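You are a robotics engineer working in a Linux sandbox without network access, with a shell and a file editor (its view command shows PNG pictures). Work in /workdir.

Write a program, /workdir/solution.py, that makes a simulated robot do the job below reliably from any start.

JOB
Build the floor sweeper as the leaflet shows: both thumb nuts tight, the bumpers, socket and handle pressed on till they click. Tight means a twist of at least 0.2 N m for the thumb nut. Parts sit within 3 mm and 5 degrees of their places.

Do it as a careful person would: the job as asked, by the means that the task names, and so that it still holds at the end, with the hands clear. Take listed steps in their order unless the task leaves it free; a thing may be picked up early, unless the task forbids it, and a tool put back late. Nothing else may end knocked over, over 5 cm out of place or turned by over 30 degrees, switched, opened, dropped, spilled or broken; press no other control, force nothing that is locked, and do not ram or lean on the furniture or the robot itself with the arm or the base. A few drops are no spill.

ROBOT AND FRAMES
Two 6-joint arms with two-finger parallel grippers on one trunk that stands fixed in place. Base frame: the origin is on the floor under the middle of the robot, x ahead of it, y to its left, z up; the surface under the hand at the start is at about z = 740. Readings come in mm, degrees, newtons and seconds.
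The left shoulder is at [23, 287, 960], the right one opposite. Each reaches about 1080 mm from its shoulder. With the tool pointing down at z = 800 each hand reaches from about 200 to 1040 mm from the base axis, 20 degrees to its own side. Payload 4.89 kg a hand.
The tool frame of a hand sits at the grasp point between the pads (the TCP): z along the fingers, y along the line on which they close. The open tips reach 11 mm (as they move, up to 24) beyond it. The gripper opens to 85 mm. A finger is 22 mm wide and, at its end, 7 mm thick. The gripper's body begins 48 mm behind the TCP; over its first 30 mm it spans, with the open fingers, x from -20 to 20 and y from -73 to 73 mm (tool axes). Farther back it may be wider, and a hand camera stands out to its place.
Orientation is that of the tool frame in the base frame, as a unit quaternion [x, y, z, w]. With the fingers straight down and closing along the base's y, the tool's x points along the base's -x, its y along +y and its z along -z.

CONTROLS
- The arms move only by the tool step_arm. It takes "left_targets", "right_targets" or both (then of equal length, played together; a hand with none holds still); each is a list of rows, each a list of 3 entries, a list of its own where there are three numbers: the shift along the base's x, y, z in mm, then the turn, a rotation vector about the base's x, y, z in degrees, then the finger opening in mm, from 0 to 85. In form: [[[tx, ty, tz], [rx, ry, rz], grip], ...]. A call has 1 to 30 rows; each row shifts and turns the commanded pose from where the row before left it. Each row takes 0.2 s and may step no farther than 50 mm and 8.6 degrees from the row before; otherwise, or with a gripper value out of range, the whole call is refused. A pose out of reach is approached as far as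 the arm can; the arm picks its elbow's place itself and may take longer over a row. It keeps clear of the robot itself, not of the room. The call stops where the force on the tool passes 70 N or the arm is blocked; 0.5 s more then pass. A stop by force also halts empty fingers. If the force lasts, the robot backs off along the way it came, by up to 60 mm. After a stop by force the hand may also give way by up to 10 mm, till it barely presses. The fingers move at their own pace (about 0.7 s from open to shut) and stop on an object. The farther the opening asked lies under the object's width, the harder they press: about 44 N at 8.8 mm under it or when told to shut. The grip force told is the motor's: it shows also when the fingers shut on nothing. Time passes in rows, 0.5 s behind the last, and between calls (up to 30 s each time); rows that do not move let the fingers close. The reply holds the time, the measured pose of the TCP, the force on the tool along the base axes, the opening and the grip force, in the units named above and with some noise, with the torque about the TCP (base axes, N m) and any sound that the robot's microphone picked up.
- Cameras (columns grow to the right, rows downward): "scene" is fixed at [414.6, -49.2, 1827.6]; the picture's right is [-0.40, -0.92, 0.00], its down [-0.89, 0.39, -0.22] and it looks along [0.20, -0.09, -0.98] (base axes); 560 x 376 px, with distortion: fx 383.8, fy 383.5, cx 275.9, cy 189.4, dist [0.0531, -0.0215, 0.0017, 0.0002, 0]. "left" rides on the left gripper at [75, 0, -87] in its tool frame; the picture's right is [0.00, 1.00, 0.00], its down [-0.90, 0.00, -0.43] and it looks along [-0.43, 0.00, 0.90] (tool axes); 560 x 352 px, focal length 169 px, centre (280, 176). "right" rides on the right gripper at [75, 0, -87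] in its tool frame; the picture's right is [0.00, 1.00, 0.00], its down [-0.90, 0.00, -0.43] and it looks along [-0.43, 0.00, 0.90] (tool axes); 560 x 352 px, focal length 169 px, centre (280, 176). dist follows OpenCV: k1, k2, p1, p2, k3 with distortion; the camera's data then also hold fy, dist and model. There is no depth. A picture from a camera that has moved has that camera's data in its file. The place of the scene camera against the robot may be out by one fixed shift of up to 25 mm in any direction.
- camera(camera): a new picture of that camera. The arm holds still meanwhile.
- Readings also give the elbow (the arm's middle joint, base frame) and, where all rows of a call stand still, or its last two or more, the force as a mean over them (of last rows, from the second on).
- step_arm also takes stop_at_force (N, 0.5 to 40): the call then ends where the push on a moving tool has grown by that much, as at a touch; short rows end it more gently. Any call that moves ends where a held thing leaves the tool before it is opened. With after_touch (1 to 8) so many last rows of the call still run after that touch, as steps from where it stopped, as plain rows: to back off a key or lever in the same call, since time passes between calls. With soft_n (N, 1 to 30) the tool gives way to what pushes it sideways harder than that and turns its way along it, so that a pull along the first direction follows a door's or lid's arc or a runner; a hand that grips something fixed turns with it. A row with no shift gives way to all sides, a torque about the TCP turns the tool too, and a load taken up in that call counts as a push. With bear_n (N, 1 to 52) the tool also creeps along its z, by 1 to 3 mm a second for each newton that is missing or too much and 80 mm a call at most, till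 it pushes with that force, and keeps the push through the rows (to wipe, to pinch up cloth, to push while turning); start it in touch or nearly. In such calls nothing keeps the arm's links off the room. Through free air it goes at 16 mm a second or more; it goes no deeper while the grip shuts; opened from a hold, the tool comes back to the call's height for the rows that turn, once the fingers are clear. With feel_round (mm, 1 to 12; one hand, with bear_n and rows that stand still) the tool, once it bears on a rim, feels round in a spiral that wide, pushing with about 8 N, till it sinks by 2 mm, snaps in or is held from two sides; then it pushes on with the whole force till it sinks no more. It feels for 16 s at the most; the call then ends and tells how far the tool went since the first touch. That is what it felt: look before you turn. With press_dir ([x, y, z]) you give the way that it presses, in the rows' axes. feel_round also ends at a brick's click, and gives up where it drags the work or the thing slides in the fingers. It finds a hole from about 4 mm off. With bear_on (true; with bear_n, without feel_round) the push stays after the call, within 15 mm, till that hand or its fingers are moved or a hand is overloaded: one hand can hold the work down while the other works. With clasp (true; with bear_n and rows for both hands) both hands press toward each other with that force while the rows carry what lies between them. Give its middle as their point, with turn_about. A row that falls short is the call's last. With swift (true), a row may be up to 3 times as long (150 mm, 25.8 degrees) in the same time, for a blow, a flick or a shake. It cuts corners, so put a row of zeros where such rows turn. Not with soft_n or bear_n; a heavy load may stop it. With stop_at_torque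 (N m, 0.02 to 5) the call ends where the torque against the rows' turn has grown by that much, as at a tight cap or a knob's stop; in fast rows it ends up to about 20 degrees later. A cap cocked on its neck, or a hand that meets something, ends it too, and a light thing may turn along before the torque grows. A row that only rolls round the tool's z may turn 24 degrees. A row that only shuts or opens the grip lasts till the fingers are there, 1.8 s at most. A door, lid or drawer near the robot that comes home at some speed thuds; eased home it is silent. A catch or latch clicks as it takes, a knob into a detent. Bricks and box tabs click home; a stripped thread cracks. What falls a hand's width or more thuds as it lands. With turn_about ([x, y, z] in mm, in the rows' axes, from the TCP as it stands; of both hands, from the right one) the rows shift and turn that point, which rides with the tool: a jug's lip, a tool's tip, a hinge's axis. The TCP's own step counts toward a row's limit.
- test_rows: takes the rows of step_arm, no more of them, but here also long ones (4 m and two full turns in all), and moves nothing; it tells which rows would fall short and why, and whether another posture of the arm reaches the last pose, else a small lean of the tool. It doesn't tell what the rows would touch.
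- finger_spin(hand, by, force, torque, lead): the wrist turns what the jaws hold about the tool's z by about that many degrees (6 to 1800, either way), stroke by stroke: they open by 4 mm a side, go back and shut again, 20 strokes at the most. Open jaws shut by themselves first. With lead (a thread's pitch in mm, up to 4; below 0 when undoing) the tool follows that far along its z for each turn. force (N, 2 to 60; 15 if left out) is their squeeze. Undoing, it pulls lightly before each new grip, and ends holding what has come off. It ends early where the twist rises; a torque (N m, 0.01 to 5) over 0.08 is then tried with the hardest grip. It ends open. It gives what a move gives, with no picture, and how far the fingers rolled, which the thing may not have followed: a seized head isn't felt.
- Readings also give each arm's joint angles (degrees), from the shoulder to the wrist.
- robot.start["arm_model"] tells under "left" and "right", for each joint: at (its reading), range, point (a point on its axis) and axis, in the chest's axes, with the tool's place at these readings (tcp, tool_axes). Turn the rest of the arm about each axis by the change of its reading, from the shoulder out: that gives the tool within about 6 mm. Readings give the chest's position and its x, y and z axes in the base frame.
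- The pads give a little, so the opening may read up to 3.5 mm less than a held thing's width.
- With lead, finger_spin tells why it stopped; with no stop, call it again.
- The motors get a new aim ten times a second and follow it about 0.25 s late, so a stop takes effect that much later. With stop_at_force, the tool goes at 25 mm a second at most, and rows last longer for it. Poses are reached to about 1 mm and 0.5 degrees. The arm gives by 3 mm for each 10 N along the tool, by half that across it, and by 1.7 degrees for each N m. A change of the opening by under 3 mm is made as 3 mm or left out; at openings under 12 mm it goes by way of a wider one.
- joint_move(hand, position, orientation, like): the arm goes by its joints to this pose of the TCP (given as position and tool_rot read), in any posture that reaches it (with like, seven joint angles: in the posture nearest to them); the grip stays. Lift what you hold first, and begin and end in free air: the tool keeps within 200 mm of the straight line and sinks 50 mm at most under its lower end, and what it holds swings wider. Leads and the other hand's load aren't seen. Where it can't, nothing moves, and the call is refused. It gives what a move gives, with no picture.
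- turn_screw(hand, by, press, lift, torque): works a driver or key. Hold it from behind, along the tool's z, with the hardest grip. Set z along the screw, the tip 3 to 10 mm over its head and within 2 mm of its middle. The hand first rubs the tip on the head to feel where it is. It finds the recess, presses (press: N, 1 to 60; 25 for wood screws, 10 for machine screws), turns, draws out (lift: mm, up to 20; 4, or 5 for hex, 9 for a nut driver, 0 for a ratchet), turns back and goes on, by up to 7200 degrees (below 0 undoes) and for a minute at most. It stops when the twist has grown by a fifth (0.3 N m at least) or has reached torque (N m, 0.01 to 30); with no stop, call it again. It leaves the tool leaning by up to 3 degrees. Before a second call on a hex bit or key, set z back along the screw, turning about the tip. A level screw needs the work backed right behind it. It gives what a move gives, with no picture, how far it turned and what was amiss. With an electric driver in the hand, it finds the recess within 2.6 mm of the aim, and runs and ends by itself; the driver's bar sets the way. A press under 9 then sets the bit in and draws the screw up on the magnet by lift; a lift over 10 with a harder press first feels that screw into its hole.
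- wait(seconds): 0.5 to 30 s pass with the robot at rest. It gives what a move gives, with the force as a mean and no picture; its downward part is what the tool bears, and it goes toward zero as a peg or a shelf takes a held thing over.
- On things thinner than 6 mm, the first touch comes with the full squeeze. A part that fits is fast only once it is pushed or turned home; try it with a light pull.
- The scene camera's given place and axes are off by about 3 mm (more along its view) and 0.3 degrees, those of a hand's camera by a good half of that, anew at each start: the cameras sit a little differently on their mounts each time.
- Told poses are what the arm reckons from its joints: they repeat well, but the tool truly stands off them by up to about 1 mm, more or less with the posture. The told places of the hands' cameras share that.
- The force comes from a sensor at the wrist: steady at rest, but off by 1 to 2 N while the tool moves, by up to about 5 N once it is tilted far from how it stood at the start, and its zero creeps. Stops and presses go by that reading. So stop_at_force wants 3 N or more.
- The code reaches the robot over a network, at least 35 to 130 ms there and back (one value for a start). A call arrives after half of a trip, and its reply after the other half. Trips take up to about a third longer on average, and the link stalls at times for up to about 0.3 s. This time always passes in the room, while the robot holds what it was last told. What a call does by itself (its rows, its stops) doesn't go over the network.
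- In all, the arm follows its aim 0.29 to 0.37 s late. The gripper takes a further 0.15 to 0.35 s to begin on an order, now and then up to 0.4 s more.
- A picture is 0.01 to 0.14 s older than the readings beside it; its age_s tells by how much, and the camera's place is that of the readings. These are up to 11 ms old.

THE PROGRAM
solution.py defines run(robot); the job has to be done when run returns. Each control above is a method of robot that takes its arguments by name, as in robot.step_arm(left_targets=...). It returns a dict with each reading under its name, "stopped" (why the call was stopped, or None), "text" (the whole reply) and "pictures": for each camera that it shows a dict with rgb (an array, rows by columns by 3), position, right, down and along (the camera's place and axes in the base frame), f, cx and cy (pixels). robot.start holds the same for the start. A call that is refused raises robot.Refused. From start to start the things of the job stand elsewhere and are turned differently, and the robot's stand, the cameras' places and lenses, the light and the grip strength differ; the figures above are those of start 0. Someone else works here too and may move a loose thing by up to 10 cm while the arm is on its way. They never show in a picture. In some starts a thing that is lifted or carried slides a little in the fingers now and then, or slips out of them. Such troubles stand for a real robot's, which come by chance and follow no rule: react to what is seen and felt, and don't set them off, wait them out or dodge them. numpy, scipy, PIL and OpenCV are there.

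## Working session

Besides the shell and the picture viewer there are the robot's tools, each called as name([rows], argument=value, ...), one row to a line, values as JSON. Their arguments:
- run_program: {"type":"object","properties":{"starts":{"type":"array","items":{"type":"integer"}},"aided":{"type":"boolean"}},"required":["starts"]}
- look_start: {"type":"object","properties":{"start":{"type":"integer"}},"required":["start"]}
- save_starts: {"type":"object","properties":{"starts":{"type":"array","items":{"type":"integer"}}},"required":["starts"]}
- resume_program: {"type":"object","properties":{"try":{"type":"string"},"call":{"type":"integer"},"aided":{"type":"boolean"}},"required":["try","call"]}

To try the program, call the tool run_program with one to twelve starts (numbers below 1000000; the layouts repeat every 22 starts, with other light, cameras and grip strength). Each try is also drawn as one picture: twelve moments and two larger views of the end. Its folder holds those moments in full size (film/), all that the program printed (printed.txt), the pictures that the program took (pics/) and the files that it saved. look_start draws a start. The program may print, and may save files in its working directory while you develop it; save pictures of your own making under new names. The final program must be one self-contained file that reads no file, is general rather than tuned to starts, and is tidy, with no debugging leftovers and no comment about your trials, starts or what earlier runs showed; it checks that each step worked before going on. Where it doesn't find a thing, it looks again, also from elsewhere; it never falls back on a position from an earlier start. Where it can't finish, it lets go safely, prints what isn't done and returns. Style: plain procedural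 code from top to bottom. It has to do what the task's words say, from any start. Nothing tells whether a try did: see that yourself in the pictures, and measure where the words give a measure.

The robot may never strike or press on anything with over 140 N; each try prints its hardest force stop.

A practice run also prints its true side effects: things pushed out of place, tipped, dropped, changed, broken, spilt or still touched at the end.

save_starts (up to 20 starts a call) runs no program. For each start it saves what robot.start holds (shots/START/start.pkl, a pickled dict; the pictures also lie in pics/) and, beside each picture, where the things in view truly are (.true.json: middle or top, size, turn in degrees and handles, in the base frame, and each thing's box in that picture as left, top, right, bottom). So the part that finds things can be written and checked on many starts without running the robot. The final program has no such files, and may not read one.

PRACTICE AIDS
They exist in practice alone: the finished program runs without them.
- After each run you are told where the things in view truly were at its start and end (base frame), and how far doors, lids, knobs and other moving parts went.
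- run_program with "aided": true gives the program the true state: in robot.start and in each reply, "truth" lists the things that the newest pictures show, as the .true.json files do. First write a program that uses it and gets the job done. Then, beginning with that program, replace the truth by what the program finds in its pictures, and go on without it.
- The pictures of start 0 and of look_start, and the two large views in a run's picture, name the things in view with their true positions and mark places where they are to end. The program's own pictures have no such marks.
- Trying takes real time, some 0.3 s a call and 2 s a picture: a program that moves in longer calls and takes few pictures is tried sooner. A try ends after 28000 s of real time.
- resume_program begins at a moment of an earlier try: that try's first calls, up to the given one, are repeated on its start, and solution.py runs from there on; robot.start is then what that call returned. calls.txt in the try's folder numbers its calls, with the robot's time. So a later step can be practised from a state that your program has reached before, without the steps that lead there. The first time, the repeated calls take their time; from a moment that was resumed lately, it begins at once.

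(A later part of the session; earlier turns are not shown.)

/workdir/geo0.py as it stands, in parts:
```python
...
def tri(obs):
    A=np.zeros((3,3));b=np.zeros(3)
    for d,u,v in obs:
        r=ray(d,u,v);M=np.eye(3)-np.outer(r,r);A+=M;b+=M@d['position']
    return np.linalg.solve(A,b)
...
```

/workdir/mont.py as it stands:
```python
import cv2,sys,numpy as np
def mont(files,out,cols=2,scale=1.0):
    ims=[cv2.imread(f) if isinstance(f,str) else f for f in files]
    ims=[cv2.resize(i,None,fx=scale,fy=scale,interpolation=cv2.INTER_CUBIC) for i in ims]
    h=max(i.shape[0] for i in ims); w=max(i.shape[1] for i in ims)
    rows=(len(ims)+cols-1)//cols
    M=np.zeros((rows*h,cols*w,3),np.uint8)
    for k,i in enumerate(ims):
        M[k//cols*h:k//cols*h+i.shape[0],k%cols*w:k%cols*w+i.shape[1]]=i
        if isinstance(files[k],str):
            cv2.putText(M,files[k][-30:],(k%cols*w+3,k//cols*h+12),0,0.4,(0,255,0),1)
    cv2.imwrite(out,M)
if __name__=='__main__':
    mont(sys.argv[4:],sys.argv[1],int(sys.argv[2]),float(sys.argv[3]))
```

View /workdir/v/a.png

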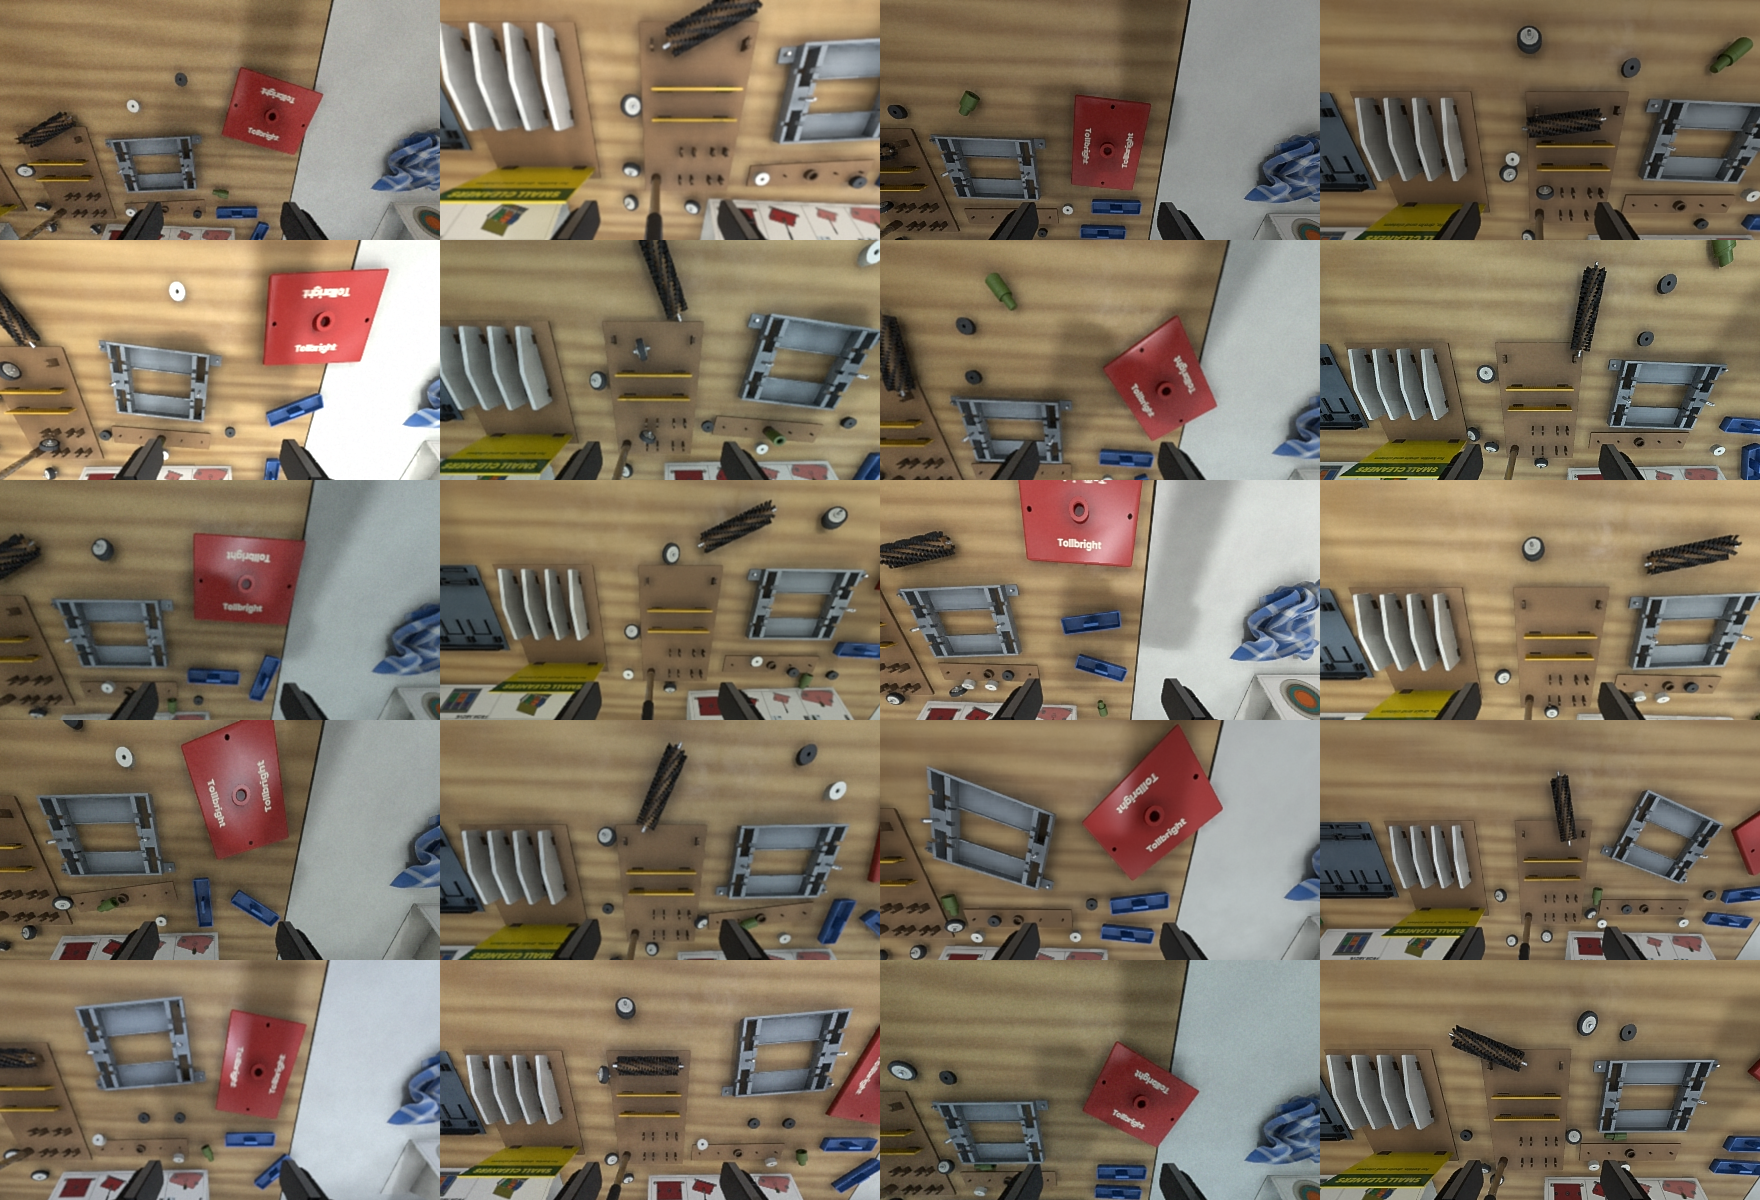

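```bash
cd /workdir; mkdir -p src; cat > src/00_head.py <<'E'
"""Builds the floor sweeper in the order of its leaflet.

Lengths are in mm and angles in degrees. A pose is a 4 x 4 matrix in the base frame.
Every part has a solid model. The models are fitted to the pictures of the hand cameras,
on the bench and again in the fingers, and the same models keep the hands clear of things.
"""
import itertools

import cv2
import numpy as np
from scipy import ndimage
from scipy.spatial import ConvexHull
from scipy.spatial.transform import Rotation

HANDS = ("left", "right")
X, Y, Z = np.eye(3)


# ---------------------------------------------------------------- poses

def unit(v):
    return v / (np.linalg.norm(v, axis=-1, keepdims=True) + 1e-12)


def turn(vector):
    return cv2.Rodrigues(np.radians(np.asarray(vector, float)))[0]


def turn_of(rotation):
    return Rotation.from_matrix(rotation).as_rotvec(degrees=True)


def turn_onto(a, b):
    """The smallest rotation that takes direction a to direction b."""
    axis = np.cross(a, b)
    if np.linalg.norm(axis) < 1e-6:
        axis = np.cross(a, X if abs(a[0]) < 0.9 else Y)
    return turn(unit(axis) * angle(a, b))


def angle(a, b):
    return float(np.degrees(np.arccos(np.clip(unit(a) @ unit(b), -1, 1))))


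def pose(place=(0, 0, 0), rotation=None):
    result = np.eye(4)
    result[:3, 3] = place
    if rotation is not None:
        result[:3, :3] = rotation
    return result


def inverse(p):
    return pose(-p[:3, :3].T @ p[:3, 3], p[:3, :3].T)


def apply(p, points):
    return np.asarray(points, float) @ p[:3, :3].T + p[:3, 3]


def shifted(p, by):
    return pose(p[:3, 3] + by, p[:3, :3])


def apart(a, b):
    """Distance and angle between two poses."""
    cosine = (np.sum(a[:3, :3] * b[:3, :3]) - 1) / 2
    return float(np.linalg.norm(a[:3, 3] - b[:3, 3])), float(np.degrees(np.arccos(np.clip(cosine, -1, 1))))


def heading(v):
    return float(np.degrees(np.arctan2(v[1], v[0])))


E
cat > src/10_solids.py <<'E'
# ---------------------------------------------------------------- solid models

BENCH, DARK, WHITE, GREY, YELLOW, BLUE, RED, GREEN, STEEL, HIDDEN = range(10)
NOTHING = -1


def box(xs, ys, zs, paint):
    return np.array(list(itertools.product(xs, ys, zs)), float), paint


def lathe(profile, paint, at=(0, 0), sides=24):
    """A convex solid turned about z, from (radius, height) pairs."""
    around = (np.arange(sides) + 0.5) * 2 * np.pi / sides
    grow = 2 / (1 + np.cos(np.pi / sides))
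    return np.array([[at[0] + grow * r * np.cos(a), at[1] + grow * r * np.sin(a), z]
                     for r, z in profile for a in around]), paint


def model(solids, spacing=2.0):
    """Face planes of convex solids, and sample points along their edges."""
    planes, first, samples = [], [], []
    for corners, paint in solids:
        hull = ConvexHull(corners)
        first.append(len(planes))
        planes.extend(np.unique(hull.equations.round(5), axis=0))
        for i, j in np.argwhere(hull.neighbors > np.arange(len(hull.simplices))[:, None]):
            one, two = hull.equations[i, :3], hull.equations[hull.neighbors[i, j], :3]
            if one @ two < 0.9999 and paint != HIDDEN:
                a, b = corners[np.delete(hull.simplices[i], j)]
                count = max(1, round(np.linalg.norm(b - a) / spacing))
                samples.extend([a + (b - a) * (k + 0.5) / count, unit(b - a), one, two] for k in range(count))
    samples = np.array(samples).reshape(-1, 4, 3)
    return {"solids": solids, "planes": np.array(planes), "first": np.array(first),
            "paint": np.array([paint for _, paint in solids]), "corners": np.vstack([c for c, _ in solids]),
            "point": samples[:, 0], "tangent": samples[:, 1], "one": samples[:, 2], "two": samples[:, 3]}


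def cast(shape, eye, rays):
    """Depth, paint and surface normal where rays from one eye first meet a model."""
    normals, first = shape["planes"][:, :3].astype(np.float32), shape["first"]
    slope = normals @ rays.T.astype(np.float32)
    slope[np.abs(slope) < 1e-7] = 1e-7
    depth = -(normals @ eye + shape["planes"][:, 3]).astype(np.float32)[:, None] / slope
    enter, leave = np.where(slope < 0, depth, -np.inf), np.where(slope > 0, depth, np.inf)
    best, face, paint = np.full(len(rays), 1e6), np.zeros(len(rays), int), np.full(len(rays), NOTHING)
    for begin, end, colour in zip(first, np.append(first[1:], len(normals)), shape["paint"]):
        near = enter[begin:end].max(axis=0)
        hit = np.flatnonzero((near < leave[begin:end].min(axis=0)) & (near > 0) & (near < best))
        best[hit], paint[hit] = near[hit], colour
        face[hit] = begin + enter[begin:end, hit].argmax(axis=0)
    return best, paint, np.where(paint[:, None] == NOTHING, 0, normals[face])


def distance_to(shape, points):
    """A lower bound of the distance from each point to a model, below zero inside it."""
    height = points @ shape["planes"][:, :3].T + shape["planes"][:, 3]
    return np.maximum.reduceat(height, shape["first"], axis=1).min(axis=1)


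E
cat > src/20_vision.py <<'E'
# ---------------------------------------------------------------- pictures

WOOD = np.array([1.19, 1.0, 0.725])
MOUNT = {}
CAST = {}


def wood_colour(rgb):
    top = cv2.GaussianBlur(rgb[:rgb.shape[0] // 2 + 15], (0, 0), 1.5)
    hue, saturation, value = cv2.split(cv2.cvtColor(top, cv2.COLOR_RGB2HSV))
    wood = (hue > 11) & (hue < 27) & (saturation > 65) & (saturation < 160) & (value > 60)
    return np.median(top[wood], axis=0) if wood.sum() > 500 else WOOD * 120


def soft(value, width):
    return np.clip(0.5 + value / (2 * width), 0, 1)


def paints(image):
    """How much each pixel of a picture, balanced against the wood, looks like each paint."""
    red, green, blue = cv2.split(cv2.GaussianBlur(image, (0, 0), 0.6))
    total = red + green + blue
    light = total / WOOD.sum()
    a, b = (red - green) / (total + 0.15), ((red + green) / 2 - blue) / (total + 0.15)
    warm = 0.55 * a + 0.83 * b
    out = np.zeros(image.shape[:2] + (8,), np.float32)
    out[..., RED] = soft(a - 0.8 * b - 0.035, 0.02) * soft(a - 0.07, 0.02) * soft(light - 0.1, 0.03)
    out[..., GREEN] = soft(-a - 0.01, 0.02) * soft(b - 0.045, 0.02) * soft(light - 0.12, 0.04)
    out[..., BLUE] = soft(-warm - 0.125, 0.03) * soft(light - 0.1, 0.03)
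    out[..., YELLOW] = soft(b - 0.235, 0.035) * (1 - out[..., RED]) * (1 - out[..., GREEN])
    plain = np.clip(1 - out.sum(axis=2), 0, 1)
    brown = soft(warm - 0.075, 0.025) * soft(light - 0.11, 0.04)
    out[..., BENCH] = plain * brown
    out[..., DARK] = plain * (1 - brown) * soft(0.75 - light, 0.15)
    out[..., WHITE] = plain * (1 - brown) * soft(light - 0.75, 0.15)
    out[..., GREY] = plain * (1 - brown) * soft(light - 0.25, 0.1)
    return out


def make_view(picture, hand, tool, gap):
    rgb = picture["rgb"]
    wood = wood_colour(rgb)
    tint = CAST.setdefault(hand, wood / wood[1] / WOOD)
    image = (rgb / (tint * wood[1])).astype(np.float32)
    axes = np.array([picture["right"], picture["down"], picture["along"]], float).T
    return {"hand": hand, "tool": tool, "gap": gap, "image": image, "paint": paints(image), "held": [],
            "told": pose(picture["position"], Rotation.from_matrix(axes).as_matrix()),
            "f": picture["f"], "centre": np.array([picture["cx"], picture["cy"]]) - 0.5}


def eye_of(view):
    return view["told"] @ MOUNT[view["hand"]]


def to_pixels(view, points):
    """Pixels of points that are given in the camera's frame."""
    return points[..., :2] / np.maximum(points[..., 2:], 1.0) * view["f"] + view["centre"]


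def project(view, points):
    return to_pixels(view, apply(inverse(eye_of(view)), points))


def to_rays(view, pixels):
    """Rays of unit depth in the camera's frame."""
    flat = (pixels - view["centre"]) / view["f"]
    return np.concatenate([flat, np.ones(flat.shape[:-1] + (1,))], axis=-1)


def sample(image, pixels, border=cv2.BORDER_REPLICATE):
    pixels = pixels.astype(np.float32)
    return cv2.remap(image, pixels[..., 0], pixels[..., 1], cv2.INTER_LINEAR, borderMode=border)


def outline_mask(view, bodies, margin=0):
    """The pixels that these (model, pose) bodies cover."""
    mask = np.zeros(view["image"].shape[:2], np.uint8)
    for shape, place in bodies:
        local = inverse(eye_of(view)) @ place
        for corners, _ in shape["solids"]:
            points = apply(local, corners)
            if points[:, 2].min() > 1:
                pixels = np.round(np.clip(to_pixels(view, points), -3000, 3000) * 8).astype(np.int32)
                cv2.fillConvexPoly(mask, cv2.convexHull(pixels), 1, shift=3)
    return cv2.dilate(mask, np.ones((2 * margin + 1,) * 2, np.uint8)) > 0


def open_pixels(view):
    """1 where the hand's own fingers leave the view free."""
    if "open" not in view:
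        free = ~outline_mask(view, [(fingers_model(round(view["gap"])), view["tool"])], 2)
        free[:2], free[-2:], free[:, :2], free[:, -2:] = False, False, False, False
        view["open"] = free.astype(np.float32)
    return view["open"]


# ---------------------------------------------------------------- fitting models to pictures

def visible_edges(view, shape, place, others):
    """The edge samples of a model that stand free in a view, with the paints on their two sides."""
    local = inverse(eye_of(view)) @ place
    back = inverse(local)
    sight = back[:3, 3] - shape["point"]
    one, two = np.sum(sight * shape["one"], axis=1), np.sum(sight * shape["two"], axis=1)
    crease = (one > 0) & (two > 0) & (np.sum(shape["one"] * shape["two"], axis=1) < 0.5)
    points = apply(local, shape["point"])
    pixels = to_pixels(view, points)
    free = sample(open_pixels(view), pixels[None], cv2.BORDER_CONSTANT)[0] > 0.99
    along = to_pixels(view, points + shape["tangent"] @ local[:3, :3].T) - pixels
    broad = np.linalg.norm(along, axis=1) * points[:, 2] / view["f"] > 0.35
    index = np.flatnonzero(((one * two < 0) | crease) & free & broad & (points[:, 2] > 20))
    if not len(index):
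        return index, np.zeros((0, 2), int)
    normal = unit(along[index, ::-1] * [1, -1])
    rays = to_rays(view, pixels[index, None] + normal[:, None] * np.array([-2.2, -0.3, 0.3, 2.2])[:, None])
    rays = rays.reshape(-1, 3)
    depth, paint, facing = cast(shape, back[:3, 3], rays @ back[:3, :3].T)
    own = np.ones(len(rays), bool)
    for other, where in list(others) + view["held"]:
        if other is not shape or not np.allclose(where, place, atol=1e-3):
            seen_from = inverse(where) @ eye_of(view)
            far, colour, _ = cast(other, seen_from[:3, 3], rays @ seen_from[:3, :3].T)
            nearer = far < depth
            depth[nearer], paint[nearer], facing[nearer], own[nearer] = far[nearer], colour[nearer], 0, False
    depth, paint, own = depth.reshape(-1, 4), paint.reshape(-1, 4), own.reshape(-1, 4)
    bend = np.linalg.norm(np.diff(facing.reshape(-1, 4, 3), axis=1), axis=2)
    change = (np.diff(paint, axis=1) != 0) | (bend > 1.05)
    in_front = depth[:, 1:3].min(axis=1) > points[index, 2] - 5
    keep = in_front & own[:, 1:3].any(axis=1) & change[:, 1] & ~change[:, 0] & ~change[:, 2]
    keep &= (paint != HIDDEN).all(axis=1)
    return index[keep], paint[keep, 1:3]


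def find_edges(view, shape, place, others, reach):
    """Searches across each expected edge for the real one; gives model points, normals, pixels and weights."""
    index, sides = visible_edges(view, shape, place, others)
    if not len(index):
        return np.zeros((0, 3)), np.zeros((0, 2)), np.zeros((0, 2)), np.zeros(0)
    points = shape["point"][index]
    pixels = project(view, apply(place, points))
    along = unit(project(view, apply(place, points + shape["tangent"][index])) - pixels)
    normal = along[:, ::-1] * [1, -1]
    offsets = np.arange(-2 * np.ceil(reach) - 4, 2 * np.ceil(reach) + 5) / 2
    line = pixels[:, None] + normal[:, None] * offsets[:, None]
    colour = sum(sample(view["image"], line + along[:, None] * k) for k in (-1, 0, 1)) / 3
    slope = np.linalg.norm(ndimage.gaussian_filter1d(colour, 1.2, axis=1, order=1), axis=2) * 2
    looks = np.concatenate([sample(view["paint"][..., :4], line), sample(view["paint"][..., 4:], line)], axis=2)
    rows = np.arange(len(index))
    agree = np.ones((len(index), len(offsets) - 8))
    for side, part in ((0, slice(0, -8)), (1, slice(8, None))):
        here, there = sides[:, side], sides[:, 1 - side]
        alike = looks[rows, part, np.clip(here, 0, 7)]
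        unlike = 1 - 0.6 * looks[rows, part, np.clip(there, 0, 7)] * (there != STEEL)[:, None]
        agree *= np.where((here == NOTHING)[:, None], unlike, np.where((here == STEEL)[:, None], 0.6, 0.1 + 0.9 * alike))
    middle = slope[:, 4:-4]
    peak = (middle >= slope[:, 3:-5]) & (middle > slope[:, 5:-3])
    score = peak * agree * middle ** 2 / (middle ** 2 + 0.06 ** 2)
    best = np.argmax(score * np.sqrt(middle) * np.exp(-0.5 * (offsets[4:-4] / reach) ** 2), axis=1)
    low, top, high = (slope[rows, best + k] for k in (3, 4, 5))
    fine = np.clip(0.25 * (high - low) / np.maximum(2 * top - low - high, 1e-6), -0.25, 0.25)
    return points, normal, pixels + normal * (offsets[best + 4] + fine)[:, None], score[rows, best]


def edge_rows(view, place, edges):
    """Edge errors in pixels, and how they change with the body's pose and with the camera's mount."""
    points, normal, found, _ = edges
    eye = eye_of(view)
    world = apply(place, points)
    local = apply(inverse(eye), world)
    error = np.sum((found - to_pixels(view, local)) * normal, axis=1)
    pull = np.column_stack([normal, -np.sum(normal * local[:, :2], axis=1) / local[:, 2]]) * view["f"] / local[:, 2:]
    in_world = pull @ eye[:3, :3].T
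    by_body = np.hstack([in_world, np.radians(np.cross(world - place[:3, 3], in_world))])
    by_mount = -np.hstack([pull, np.radians(np.cross(local, pull))])
    return error, by_body, by_mount


def nudged(place, step):
    return pose(place[:3, 3] + step[:3], turn(step[3:]) @ place[:3, :3])


def offset_of(place, origin):
    return np.concatenate([place[:3, 3] - origin[:3, 3], turn_of(place[:3, :3] @ origin[:3, :3].T)])


def fit_edges(views, shape, guess, leeway, others=(), reaches=(5, 3, 2, 1.5), axes=None):
    """Refines a pose. Leeway is how far the guess may be off along and about the given axes.

    Gives the pose and the share of the expected edges that were found in place.
    """
    frame = np.kron(np.eye(2), np.eye(3) if axes is None else axes)
    stiffness = frame @ np.diag(1 / np.asarray(leeway, float) ** 2) @ frame.T
    place, share = guess, 0.0
    for reach in reaches:
        edges = [find_edges(view, shape, place, others, reach) for view in views]
        trust = np.concatenate([found[3] for found in edges])
        if len(trust) < 8:
            return place, 0.0
        for _ in range(4):
            rows = [edge_rows(view, place, found) for view, found in zip(views, edges)]
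            error, slope = np.concatenate([r[0] for r in rows]), np.vstack([r[1] for r in rows])
            weight = trust / (1 + (error / (0.35 * reach)) ** 2) ** 1.5
            place = nudged(place, np.linalg.solve(slope.T @ (slope * weight[:, None]) + stiffness,
                                                  slope.T @ (weight * error) - stiffness @ offset_of(place, guess)))
        share = float(np.mean(np.minimum(1, 2.5 * trust) * np.exp(-0.5 * (error / 0.8) ** 2)))
    return place, share


def fit_mounts(views, shape, guess, leeway, others=(), reaches=(5, 3, 2, 1.5, 1.5)):
    """Fits a body and, with it, how the hand cameras really sit on their mounts."""
    stiffness = np.diag(1 / np.concatenate([leeway, [2, 2, 2, 0.25, 0.25, 0.25] * 2]) ** 2)
    place = guess
    for reach in reaches:
        edges = [find_edges(view, shape, place, others, reach) for view in views]
        for _ in range(4):
            state = np.concatenate([offset_of(place, guess)] + [offset_of(MOUNT[hand], np.eye(4)) for hand in HANDS])
            matrix, vector = stiffness.copy(), -stiffness @ state
            for view, found in zip(views, edges):
                error, by_body, by_mount = edge_rows(view, place, found)
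                slope = np.hstack([by_body] + [by_mount * (hand == view["hand"]) for hand in HANDS])
                weight = 0.2 * found[3] / (1 + (error / (0.5 * reach)) ** 2) ** 1.5
                matrix += slope.T @ (slope * weight[:, None])
                vector += slope.T @ (weight * error)
            step = np.linalg.solve(matrix, vector).reshape(3, 6)
            place = nudged(place, step[0])
            for hand, change in zip(HANDS, step[1:]):
                MOUNT[hand] = MOUNT[hand] @ pose(change[:3], turn(change[3:]))
    return place


E
cat > dev.py <<'E'
import glob,pickle,cv2,numpy as np,sys,time,json
from mont import mont
np.set_printoptions(precision=2,suppress=True,linewidth=200)
for f in sorted(glob.glob('/workdir/src/*.py')): exec(compile(open(f).read(),f,'exec'))
for h in HANDS: MOUNT[h]=np.eye(4)
def L(f): return pickle.load(open(f,'rb'))
def V0(f,hand):
    d=L(f); v=make_view(d,hand,pose(*d['tool']),d['gap']); v['rgb']=d['rgb']; return v
PAL=np.array([[60,110,160],[0,0,0],[255,255,255],[0,0,0],[0,255,255],[255,0,0],[0,0,255],[0,200,0]],'f')
def classimg(v): return np.clip(v['paint']@PAL,0,255).astype('u1')
def bgrof(v): return np.ascontiguousarray(np.clip(v['image'][:,:,::-1]*125,0,255).astype('u1'))
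def overlay(v,shape,place,others=(),size=460,margin=12,reach=2,wide=1):
    px=project(v,apply(place,shape['corners']))
    lo=np.clip(px.min(0)-margin,0,[540,330]);hi=np.clip(px.max(0)+margin,lo+10,[560,352]); lo=lo.astype(int);hi=hi.astype(int)
    s=min(size*wide/(hi-lo)[0],size/(hi-lo)[1])
    im=cv2.resize(bgrof(v)[lo[1]:hi[1],lo[0]:hi[0]],None,fx=s,fy=s,interpolation=cv2.INTER_CUBIC)
    pts,n,found,w=find_edges(v,shape,place,others,reach)
    p=project(v,apply(place,pts))
    for a,b,t in zip(p,found,w):
        ok=t>.25 and np.linalg.norm(a-b)<.8
        cv2.circle(im,tuple((((a-lo+.5)*s-.5)*8).astype(int)),8,(0,255,0) if ok else (0,0,255),-1,cv2.LINE_AA,3)
    return im
E
cat > src/15_parts.py <<'E'
def tip_of(gap):
    """How far the finger tips reach beyond the TCP: the fingers swing on links."""
    return float(np.sqrt(57.5 ** 2 - (gap / 2 - 5.5) ** 2) - 33)


FINGERS = {}


def fingers_model(gap):
    """The pads, links and palm in the tool frame."""
    if gap not in FINGERS:
        half, tip = gap / 2, tip_of(gap)
        solids = [box((-20, 20), (-36, 36), (-70, -48), HIDDEN), box((-34, 34), (-36, 36), (-90, -66), HIDDEN)]
        for s in (-1, 1):
            sections = (((-11, 11), [(half, tip), (half + 7.5, tip), (half, tip - 38), (half + 7.5, tip - 38)]),
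                        ((-8, 8), [(half + 5, tip - 6), (half + 11, tip - 8), (half + 14, tip - 38), (half + 5, tip - 38)]),
                        ((-19.5, 19.5), [(half + 2, tip - 42), (half + 6, tip - 38), (half + 13, tip - 40),
                                         (half + 15, tip - 47), (21, -66), (6, -66)]),
                        ((-14, 14), [(half + 8, tip - 40), (half + 31, tip - 47), (half + 34, tip - 55),
                                     (half / 2 + 50, -68), (21, -68)]))
            for xs, corners in sections:
                solids.append((np.array([[x, s * y, z] for x in xs for y, z in corners]), HIDDEN))
        FINGERS[gap] = model(solids)
    return FINGERS[gap]


E
python3 - <<'E'
from dev import *
R='runs/004_start0/'
ims=[]
for f in sorted(glob.glob(R+'*gap.pkl'))[::4]:
    v=V0(f,'right'); im=cv2.resize((np.clip(bgrof(v)/255.,0,1)**.5*255).astype('u1'),None,fx=2,fy=2)
    for c,_ in fingers_model(round(v['gap']))['solids']:
        p=project(v,apply(v['tool'],c)); cv2.polylines(im,[cv2.convexHull(((p+.5)*2).astype(np.int32))],True,(0,255,0))
    ims.append(im[340:,200:840])
for n,h in(('002','right'),('005','right'),('013','right'),('018','right'),('030','left'),('032','left'),('038','left'),('034','left'),('014','right')):
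    v=V0(glob.glob(R+n+'*pkl')[0],h); ims.append(np.vstack([bgrof(v)[:182],classimg(v)[:182]]))
mont(ims,'v/a.png',3)
E
```

```text
(no output)
```

View /workdir/v/a.png

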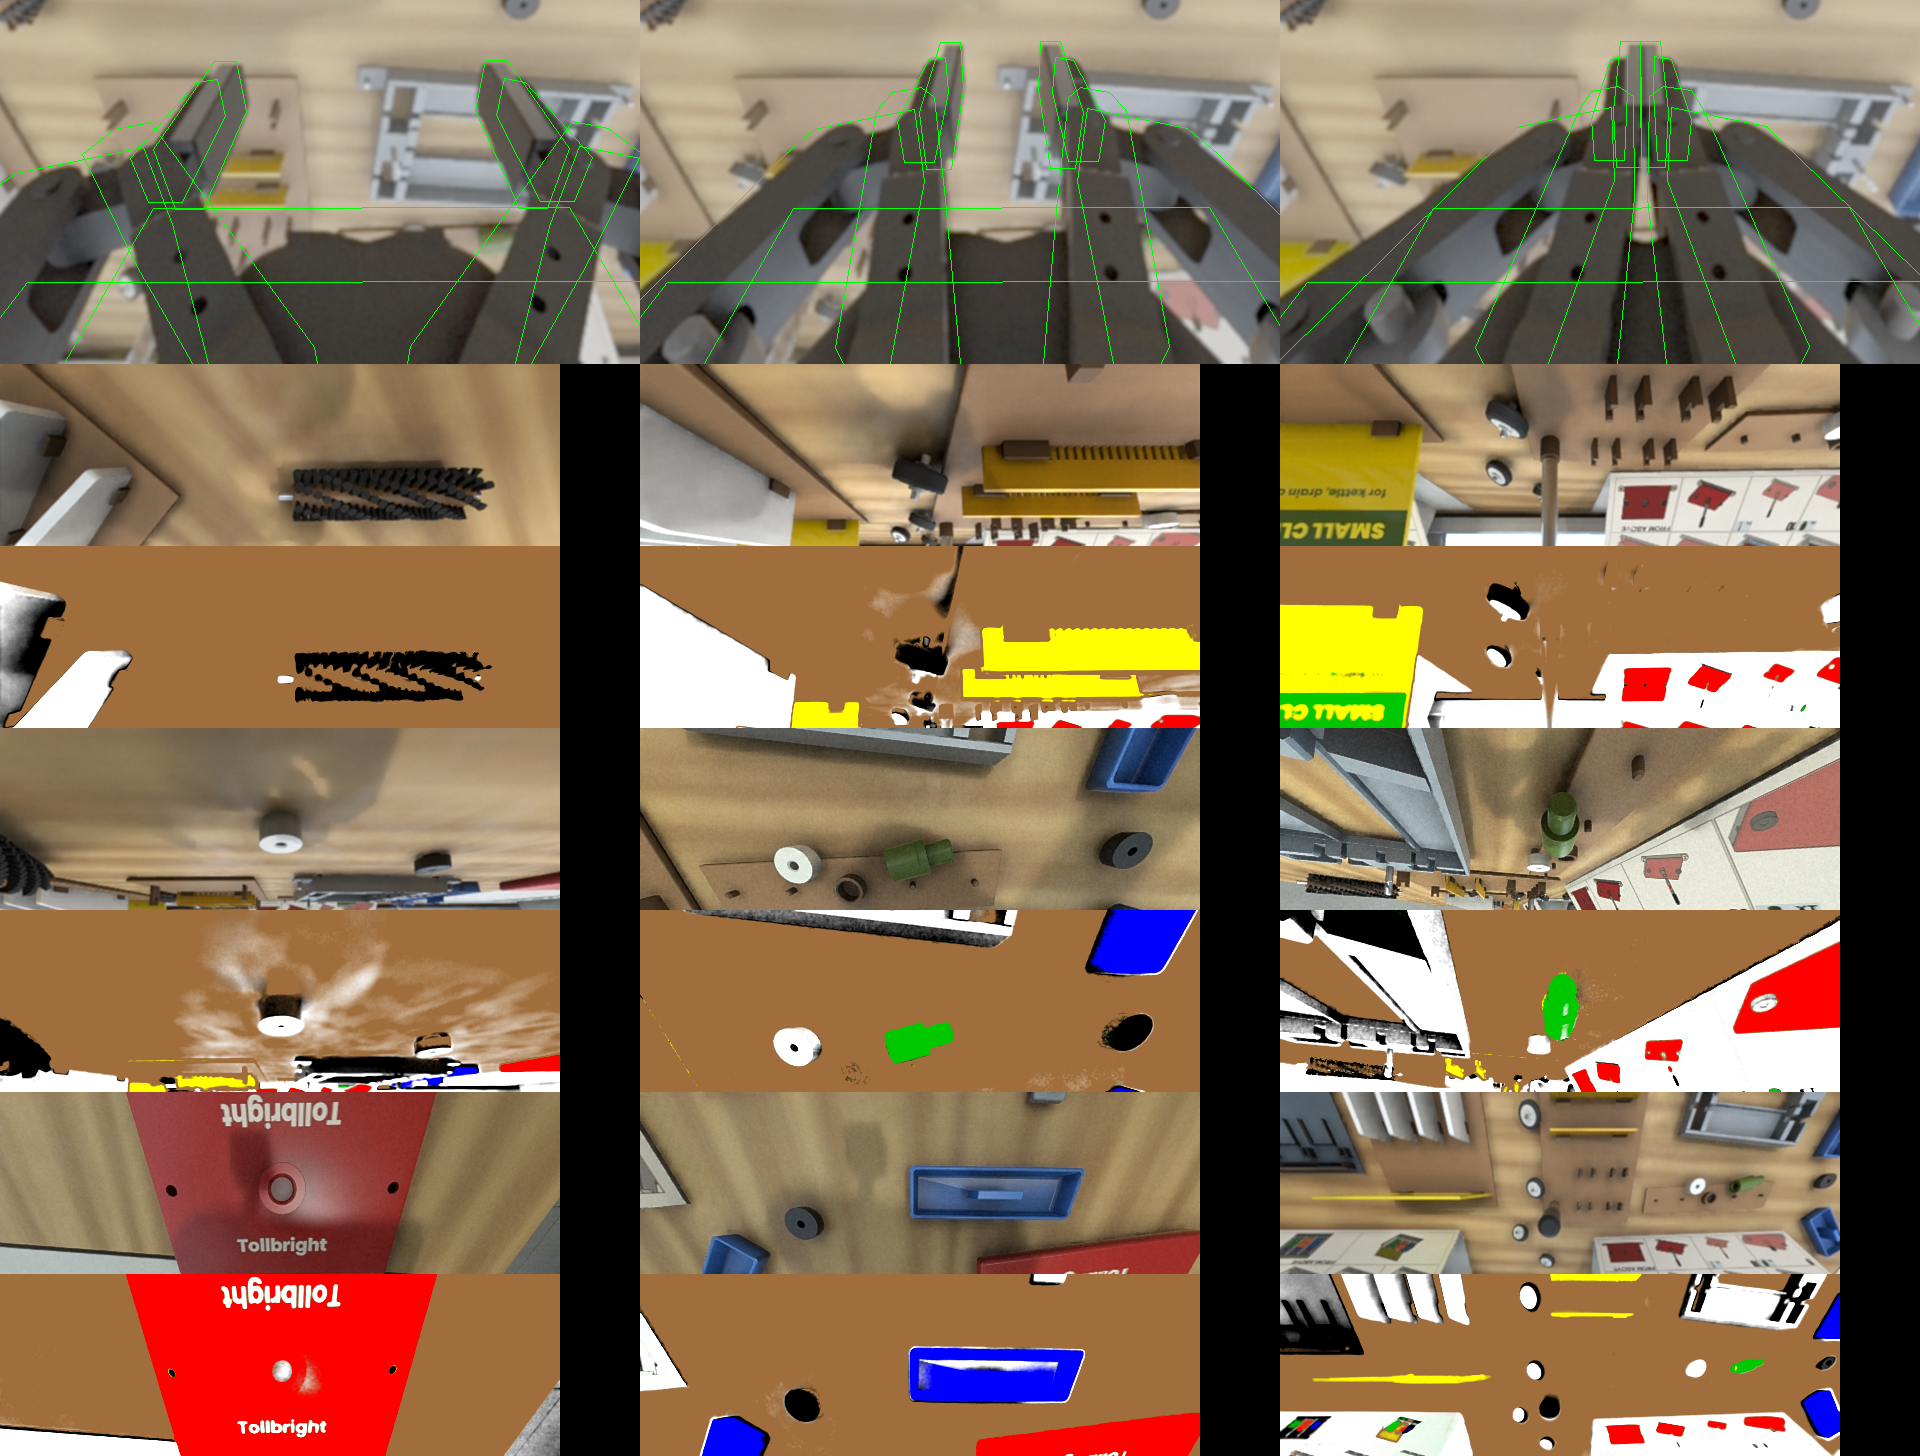

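```bash
cd /workdir; cat > shapefit.py <<'E'
from dev import *
def sample_index(shape):
    C=shape['corners']; out=[]
    for p,t in zip(shape['point'],shape['tangent']):
        off=0;best=None
        for c,_ in shape['solids']:
            d=c-p; s=d@t; perp=np.linalg.norm(d-s[:,None]*t,axis=1); on=np.flatnonzero(perp<1e-6)
            a=[i for i in on if s[i]<0]; b=[i for i in on if s[i]>0]
            if a and b: best=(off+a[0],off+b[0],-s[a[0]]/(s[b[0]]-s[a[0]])); break
            off+=len(c)
        out.append(best)
    o=np.array(out); return o[:,0].astype(int),o[:,1].astype(int),o[:,2:]
def shapefit(groups,build,P,free,mounts=False,reaches=(5,3,2,2,1.5,1.5),spacing=1.5,sig=1.5):
    """groups: list of [views, place, leeway]"""
    P0=dict(P); G0=[g[1].copy() for g in groups]; ng=len(groups); n=6*ng+12+len(free)
    prior=1/np.concatenate([g[2] for g in groups]+[[3,3,3,.3,.3,.3]*2 if mounts else [1e-4]*12,[sig]*len(free)])**2
    for reach in reaches:
        shape=model(build(P),spacing); I,J,T=sample_index(shape)
        dP=[]
        for k in free:
            Q=dict(P);Q[k]+=1e-3; dC=(np.vstack([c for c,_ in build(Q)])-shape['corners'])/1e-3; dP.append(dC[I]*(1-T)+dC[J]*T)
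        dP=np.array(dP).reshape(len(free),len(I),3)
        E=[[(visible_edges(v,shape,g[1],())[0],find_edges(v,shape,g[1],(),reach)) for v in g[0]] for g in groups]
        acc=np.zeros(len(free))
        for it in range(4):
            st=np.concatenate([offset_of(g[1],g0) for g,g0 in zip(groups,G0)]+[offset_of(MOUNT[h],np.eye(4))*mounts for h in HANDS]+[[P[k]-P0[k] for k in free]])
            M=np.diag(prior);b=-prior*st; es=[];ws=[]
            for gi,g in enumerate(groups):
                for v,(idx,e) in zip(g[0],E[gi]):
                    if not len(idx): continue
                    e=(e[0]+np.einsum('k,knj->nj',acc,dP[:,idx]),)+e[1:]
                    err,bb,bm=edge_rows(v,g[1],e); A=np.zeros((len(err),n)); A[:,6*gi:6*gi+6]=bb; hi=HANDS.index(v['hand']); A[:,6*ng+6*hi:6*ng+6*hi+6]=bm
                    A[:,6*ng+12:]=np.einsum('nj,knj->nk',bb[:,:3]@g[1][:3,:3],dP[:,idx])
                    w=e[3]/(1+(err/(.4*reach))**2)**1.5; M+=A.T@(A*w[:,None]); b+=A.T@(w*err); es.append(err);ws.append(w)
            s=np.linalg.solve(M,b)
            for gi,g in enumerate(groups): g[1]=nudged(g[1],s[6*gi:6*gi+6])
            if mounts:
                for hi,h in enumerate(HANDS): c=s[6*ng+6*hi:][:6]; MOUNT[h]=MOUNT[h]@pose(c[:3],turn(c[3:]))
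            for k,d in zip(free,s[6*ng+12:]): P[k]+=d
            acc+=s[6*ng+12:]
    es=np.concatenate(es);ws=np.concatenate(ws); sd=np.sqrt(np.diag(np.linalg.inv(M)))[6*ng+12:]
    print('n',len(es),'med err',np.median(abs(es[ws>.05])).round(3),' '.join('%s=%.2f(%.2f)'%(k,P[k],d) for k,d in zip(free,sd)))
    for g in groups: print('  pose',g[1][:3,3],turn_of(g[1][:3,:3]))
    if mounts: print('  mounts',[offset_of(MOUNT[h],np.eye(4)) for h in HANDS])
    return model(build(P),spacing)
def chassis_b(P):
    g=P; top=g['top']; lo=g['lo']; S=[]
    for s in(-1,1):
        S+=[box((-g['xo'],g['xo']),(s*g['yi'],s*g['yo']),(lo,top),GREY),box((-g['x1'],g['x1']),(s*g['lip'],s*g['yi']),(lo,g['floor']),GREY),
            box((-g['x1'],g['x1']),(s*g['lip'],s*g['lip2']),(lo,g['liph']),GREY),
            box((s*g['x2'],s*g['x3']),(-g['blk'],g['blk']),(lo,top),GREY),box((s*g['xo'],s*124),(g['e0'],g['e1']),(lo,g['eh']),GREY),
            lathe([(g['sr'],top),(g['sr'],56),(g['sr']-.8,57)],STEEL,(s*g['sx'],0),10),lathe([(g['pr'],g['eh']),(g['pr'],g['ph']-.7),(g['pr']-.6,g['ph'])],STEEL,(s*g['px'],g['py']),10),
            box((s*g['x3'],s*g['xo']),(-g['yi'],g['yi']),(lo,g['wz']),GREY),box((s*g['x3'],s*g['xo']),(-g['wy']+g['ww'],g['wy']-g['ww']),(lo,top),GREY),
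            box((s*g['x1'],s*g['x2']),(-g['cy']+g['cw'],g['cy']-g['cw']),(lo,g['rz']),GREY)]
        for t in(-1,1):
            xi=(s*g['x1'],s*g['x2'])
            S+=[box((s*g['x3'],s*g['xo']),(t*(g['wy']+g['ww']),t*g['yi']),(lo,top),GREY),box(xi,(t*(g['wy']+g['ww']),t*g['yi']),(lo,top),GREY),
                box(xi,(t*(g['cy']+g['cw']),t*(g['wy']-g['ww'])),(lo,top),GREY),box(xi,(t*(g['cy']+g['cw']),t*g['yi']),(lo,g['wz']),GREY),
                box(xi,(t*g['rw'],t*(g['cy']-g['cw'])),(lo,top),GREY),box((s*g['cx'],s*g['x2']),(t*20,t*30),(lo,top),GREY)]
    return S
E
cat > t1.py <<'E'
from shapefit import *
vs=[V0(f,'left') for f in sorted(glob.glob('runs/003_start0/*_ch*.pkl'))]
R='runs/004_start0/'
vs+=[V0(glob.glob(R+n+'*pkl')[0],'right') for n in('021','008','014','019','020','010')]
P=dict(top=26,lo=4,xo=99,yi=71,yo=75,x1=65.5,x2=74,x3=93.3,lip=28,lip2=30,liph=12,floor=7,blk=17,e0=-74,e1=-52,eh=10,sr=3,sx=85.5,pr=2.5,ph=22,px=116,py=-64,wz=18,wy=40.3,ww=4,cy=25,cw=2.7,rz=18,rw=4,cx=72.5)
G=[[vs,pose([628,-84,739],turn(Z*-95.1)),[5,5,3,.05,.05,3]]]
t=time.time()
G[0][1]=fit_mounts(vs,model(chassis_b(P),3),G[0][1],G[0][2]); print(time.time()-t,G[0][1][:3,3],[offset_of(MOUNT[h],np.eye(4)) for h in HANDS])
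sh=shapefit(G,chassis_b,P,list(P),True)
pickle.dump(MOUNT,open('mount0.pkl','wb'))
mont([overlay(vs[i],sh,G[0][1],size=620,wide=1.5,margin=3) for i in (0,1,8,9,10,12)],'v/a.png',2)
for v in vs:
    p,s=fit_edges([v],sh,G[0][1],[3,3,3,.05,.05,1]); print(v['hand'],offset_of(p,G[0][1]),round(s,2))
E
time python3 t1.py
```

```text
4.0127599239349365 [627.16 -83.6  740.15] [array([-0.01,  0.14, -2.55,  0.03, -0.13, -0.17]), array([ 0.93,  0.11, -4.28, -0.21, -0.03, -0.12])]
n 26409 med err 0.22 top=26.59(0.21) lo=4.92(0.22) xo=99.01(0.03) yi=71.02(0.03) yo=75.08(0.02) x1=65.84(0.03) x2=74.14(0.04) x3=93.71(0.04) lip=27.27(0.03) lip2=29.48(0.08) liph=12.76(0.22) floor=6.92(0.22) blk=17.00(0.04) e0=-74.82(0.09) e1=-53.46(0.10) eh=9.27(0.25) sr=2.89(0.05) sx=85.53(0.09) pr=2.53(0.10) ph=21.17(0.37) px=116.09(0.13) py=-64.10(0.12) wz=16.81(0.23) wy=40.00(0.05) ww=3.69(0.05) cy=25.04(0.05) cw=2.74(0.05) rz=16.47(0.28) rw=4.16(0.08) cx=73.77(0.30)
  pose [627.21 -83.58 739.89] [  0.06   0.13 -95.1 ]
  mounts [array([-0.11,  0.46, -2.99,  0.06, -0.12, -0.12]), array([-0.09,  0.08, -4.63, -0.32,  0.11, -0.16])]
left [-0.08  0.16 -0.23 -0.01 -0.    0.01] 0.86
left [ 0.14 -0.03 -0.07 -0.01 -0.01  0.02] 0.8
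left [-0.06 -0.14 -0.02 -0.03 -0.01  0.03] 0.79
left [ 0.    0.05  0.17 -0.02 -0.   -0.  ] 0.82
left [-0.   -0.05  0.14 -0.    0.    0.01] 0.81
left [ 0.09  0.06  0.14 -0.03 -0.02  0.  ] 0.86
left [-0.11  0.04 -0.02 -0.02  0.   -0.03] 0.85
left [ 0.07  0.25  0.03 -0.02  0.01 -0.03] 0.86
left [-0.05 -0.31 -0.05 -0.05  0.03 -0.07] 0.87
left [-0.07  0.1  -0.41 -0.03  0.03 -0.03] 0.87
left [-0.1  -0.06 -0.22 -0.02 -0.    0.01] 0.85
left [ 0.02 -0.16  0.32  0.   -0.01 -0.  ] 0.83
left [ 0.11 -0.09  0.25  0.03 -0.02  0.01] 0.84
right [-0.74  0.55  0.04  0.   -0.01  0.26] 0.84
right [ 0.02  0.23 -0.1   0.   -0.   -0.01] 0.87
right [ 0.33 -0.82  0.76  0.01  0.01 -0.04] 0.85
right [-0.15 -0.45  0.09  0.05  0.01 -0.08] 0.81
right [ 0.16 -1.01  0.49  0.   -0.01 -0.94] 0.65
right [ 0.53  0.13 -1.16  0.01 -0.01 -0.21] 0.83
real	0m45.469s
user	1m7.056s
sys	0m5.616s
```

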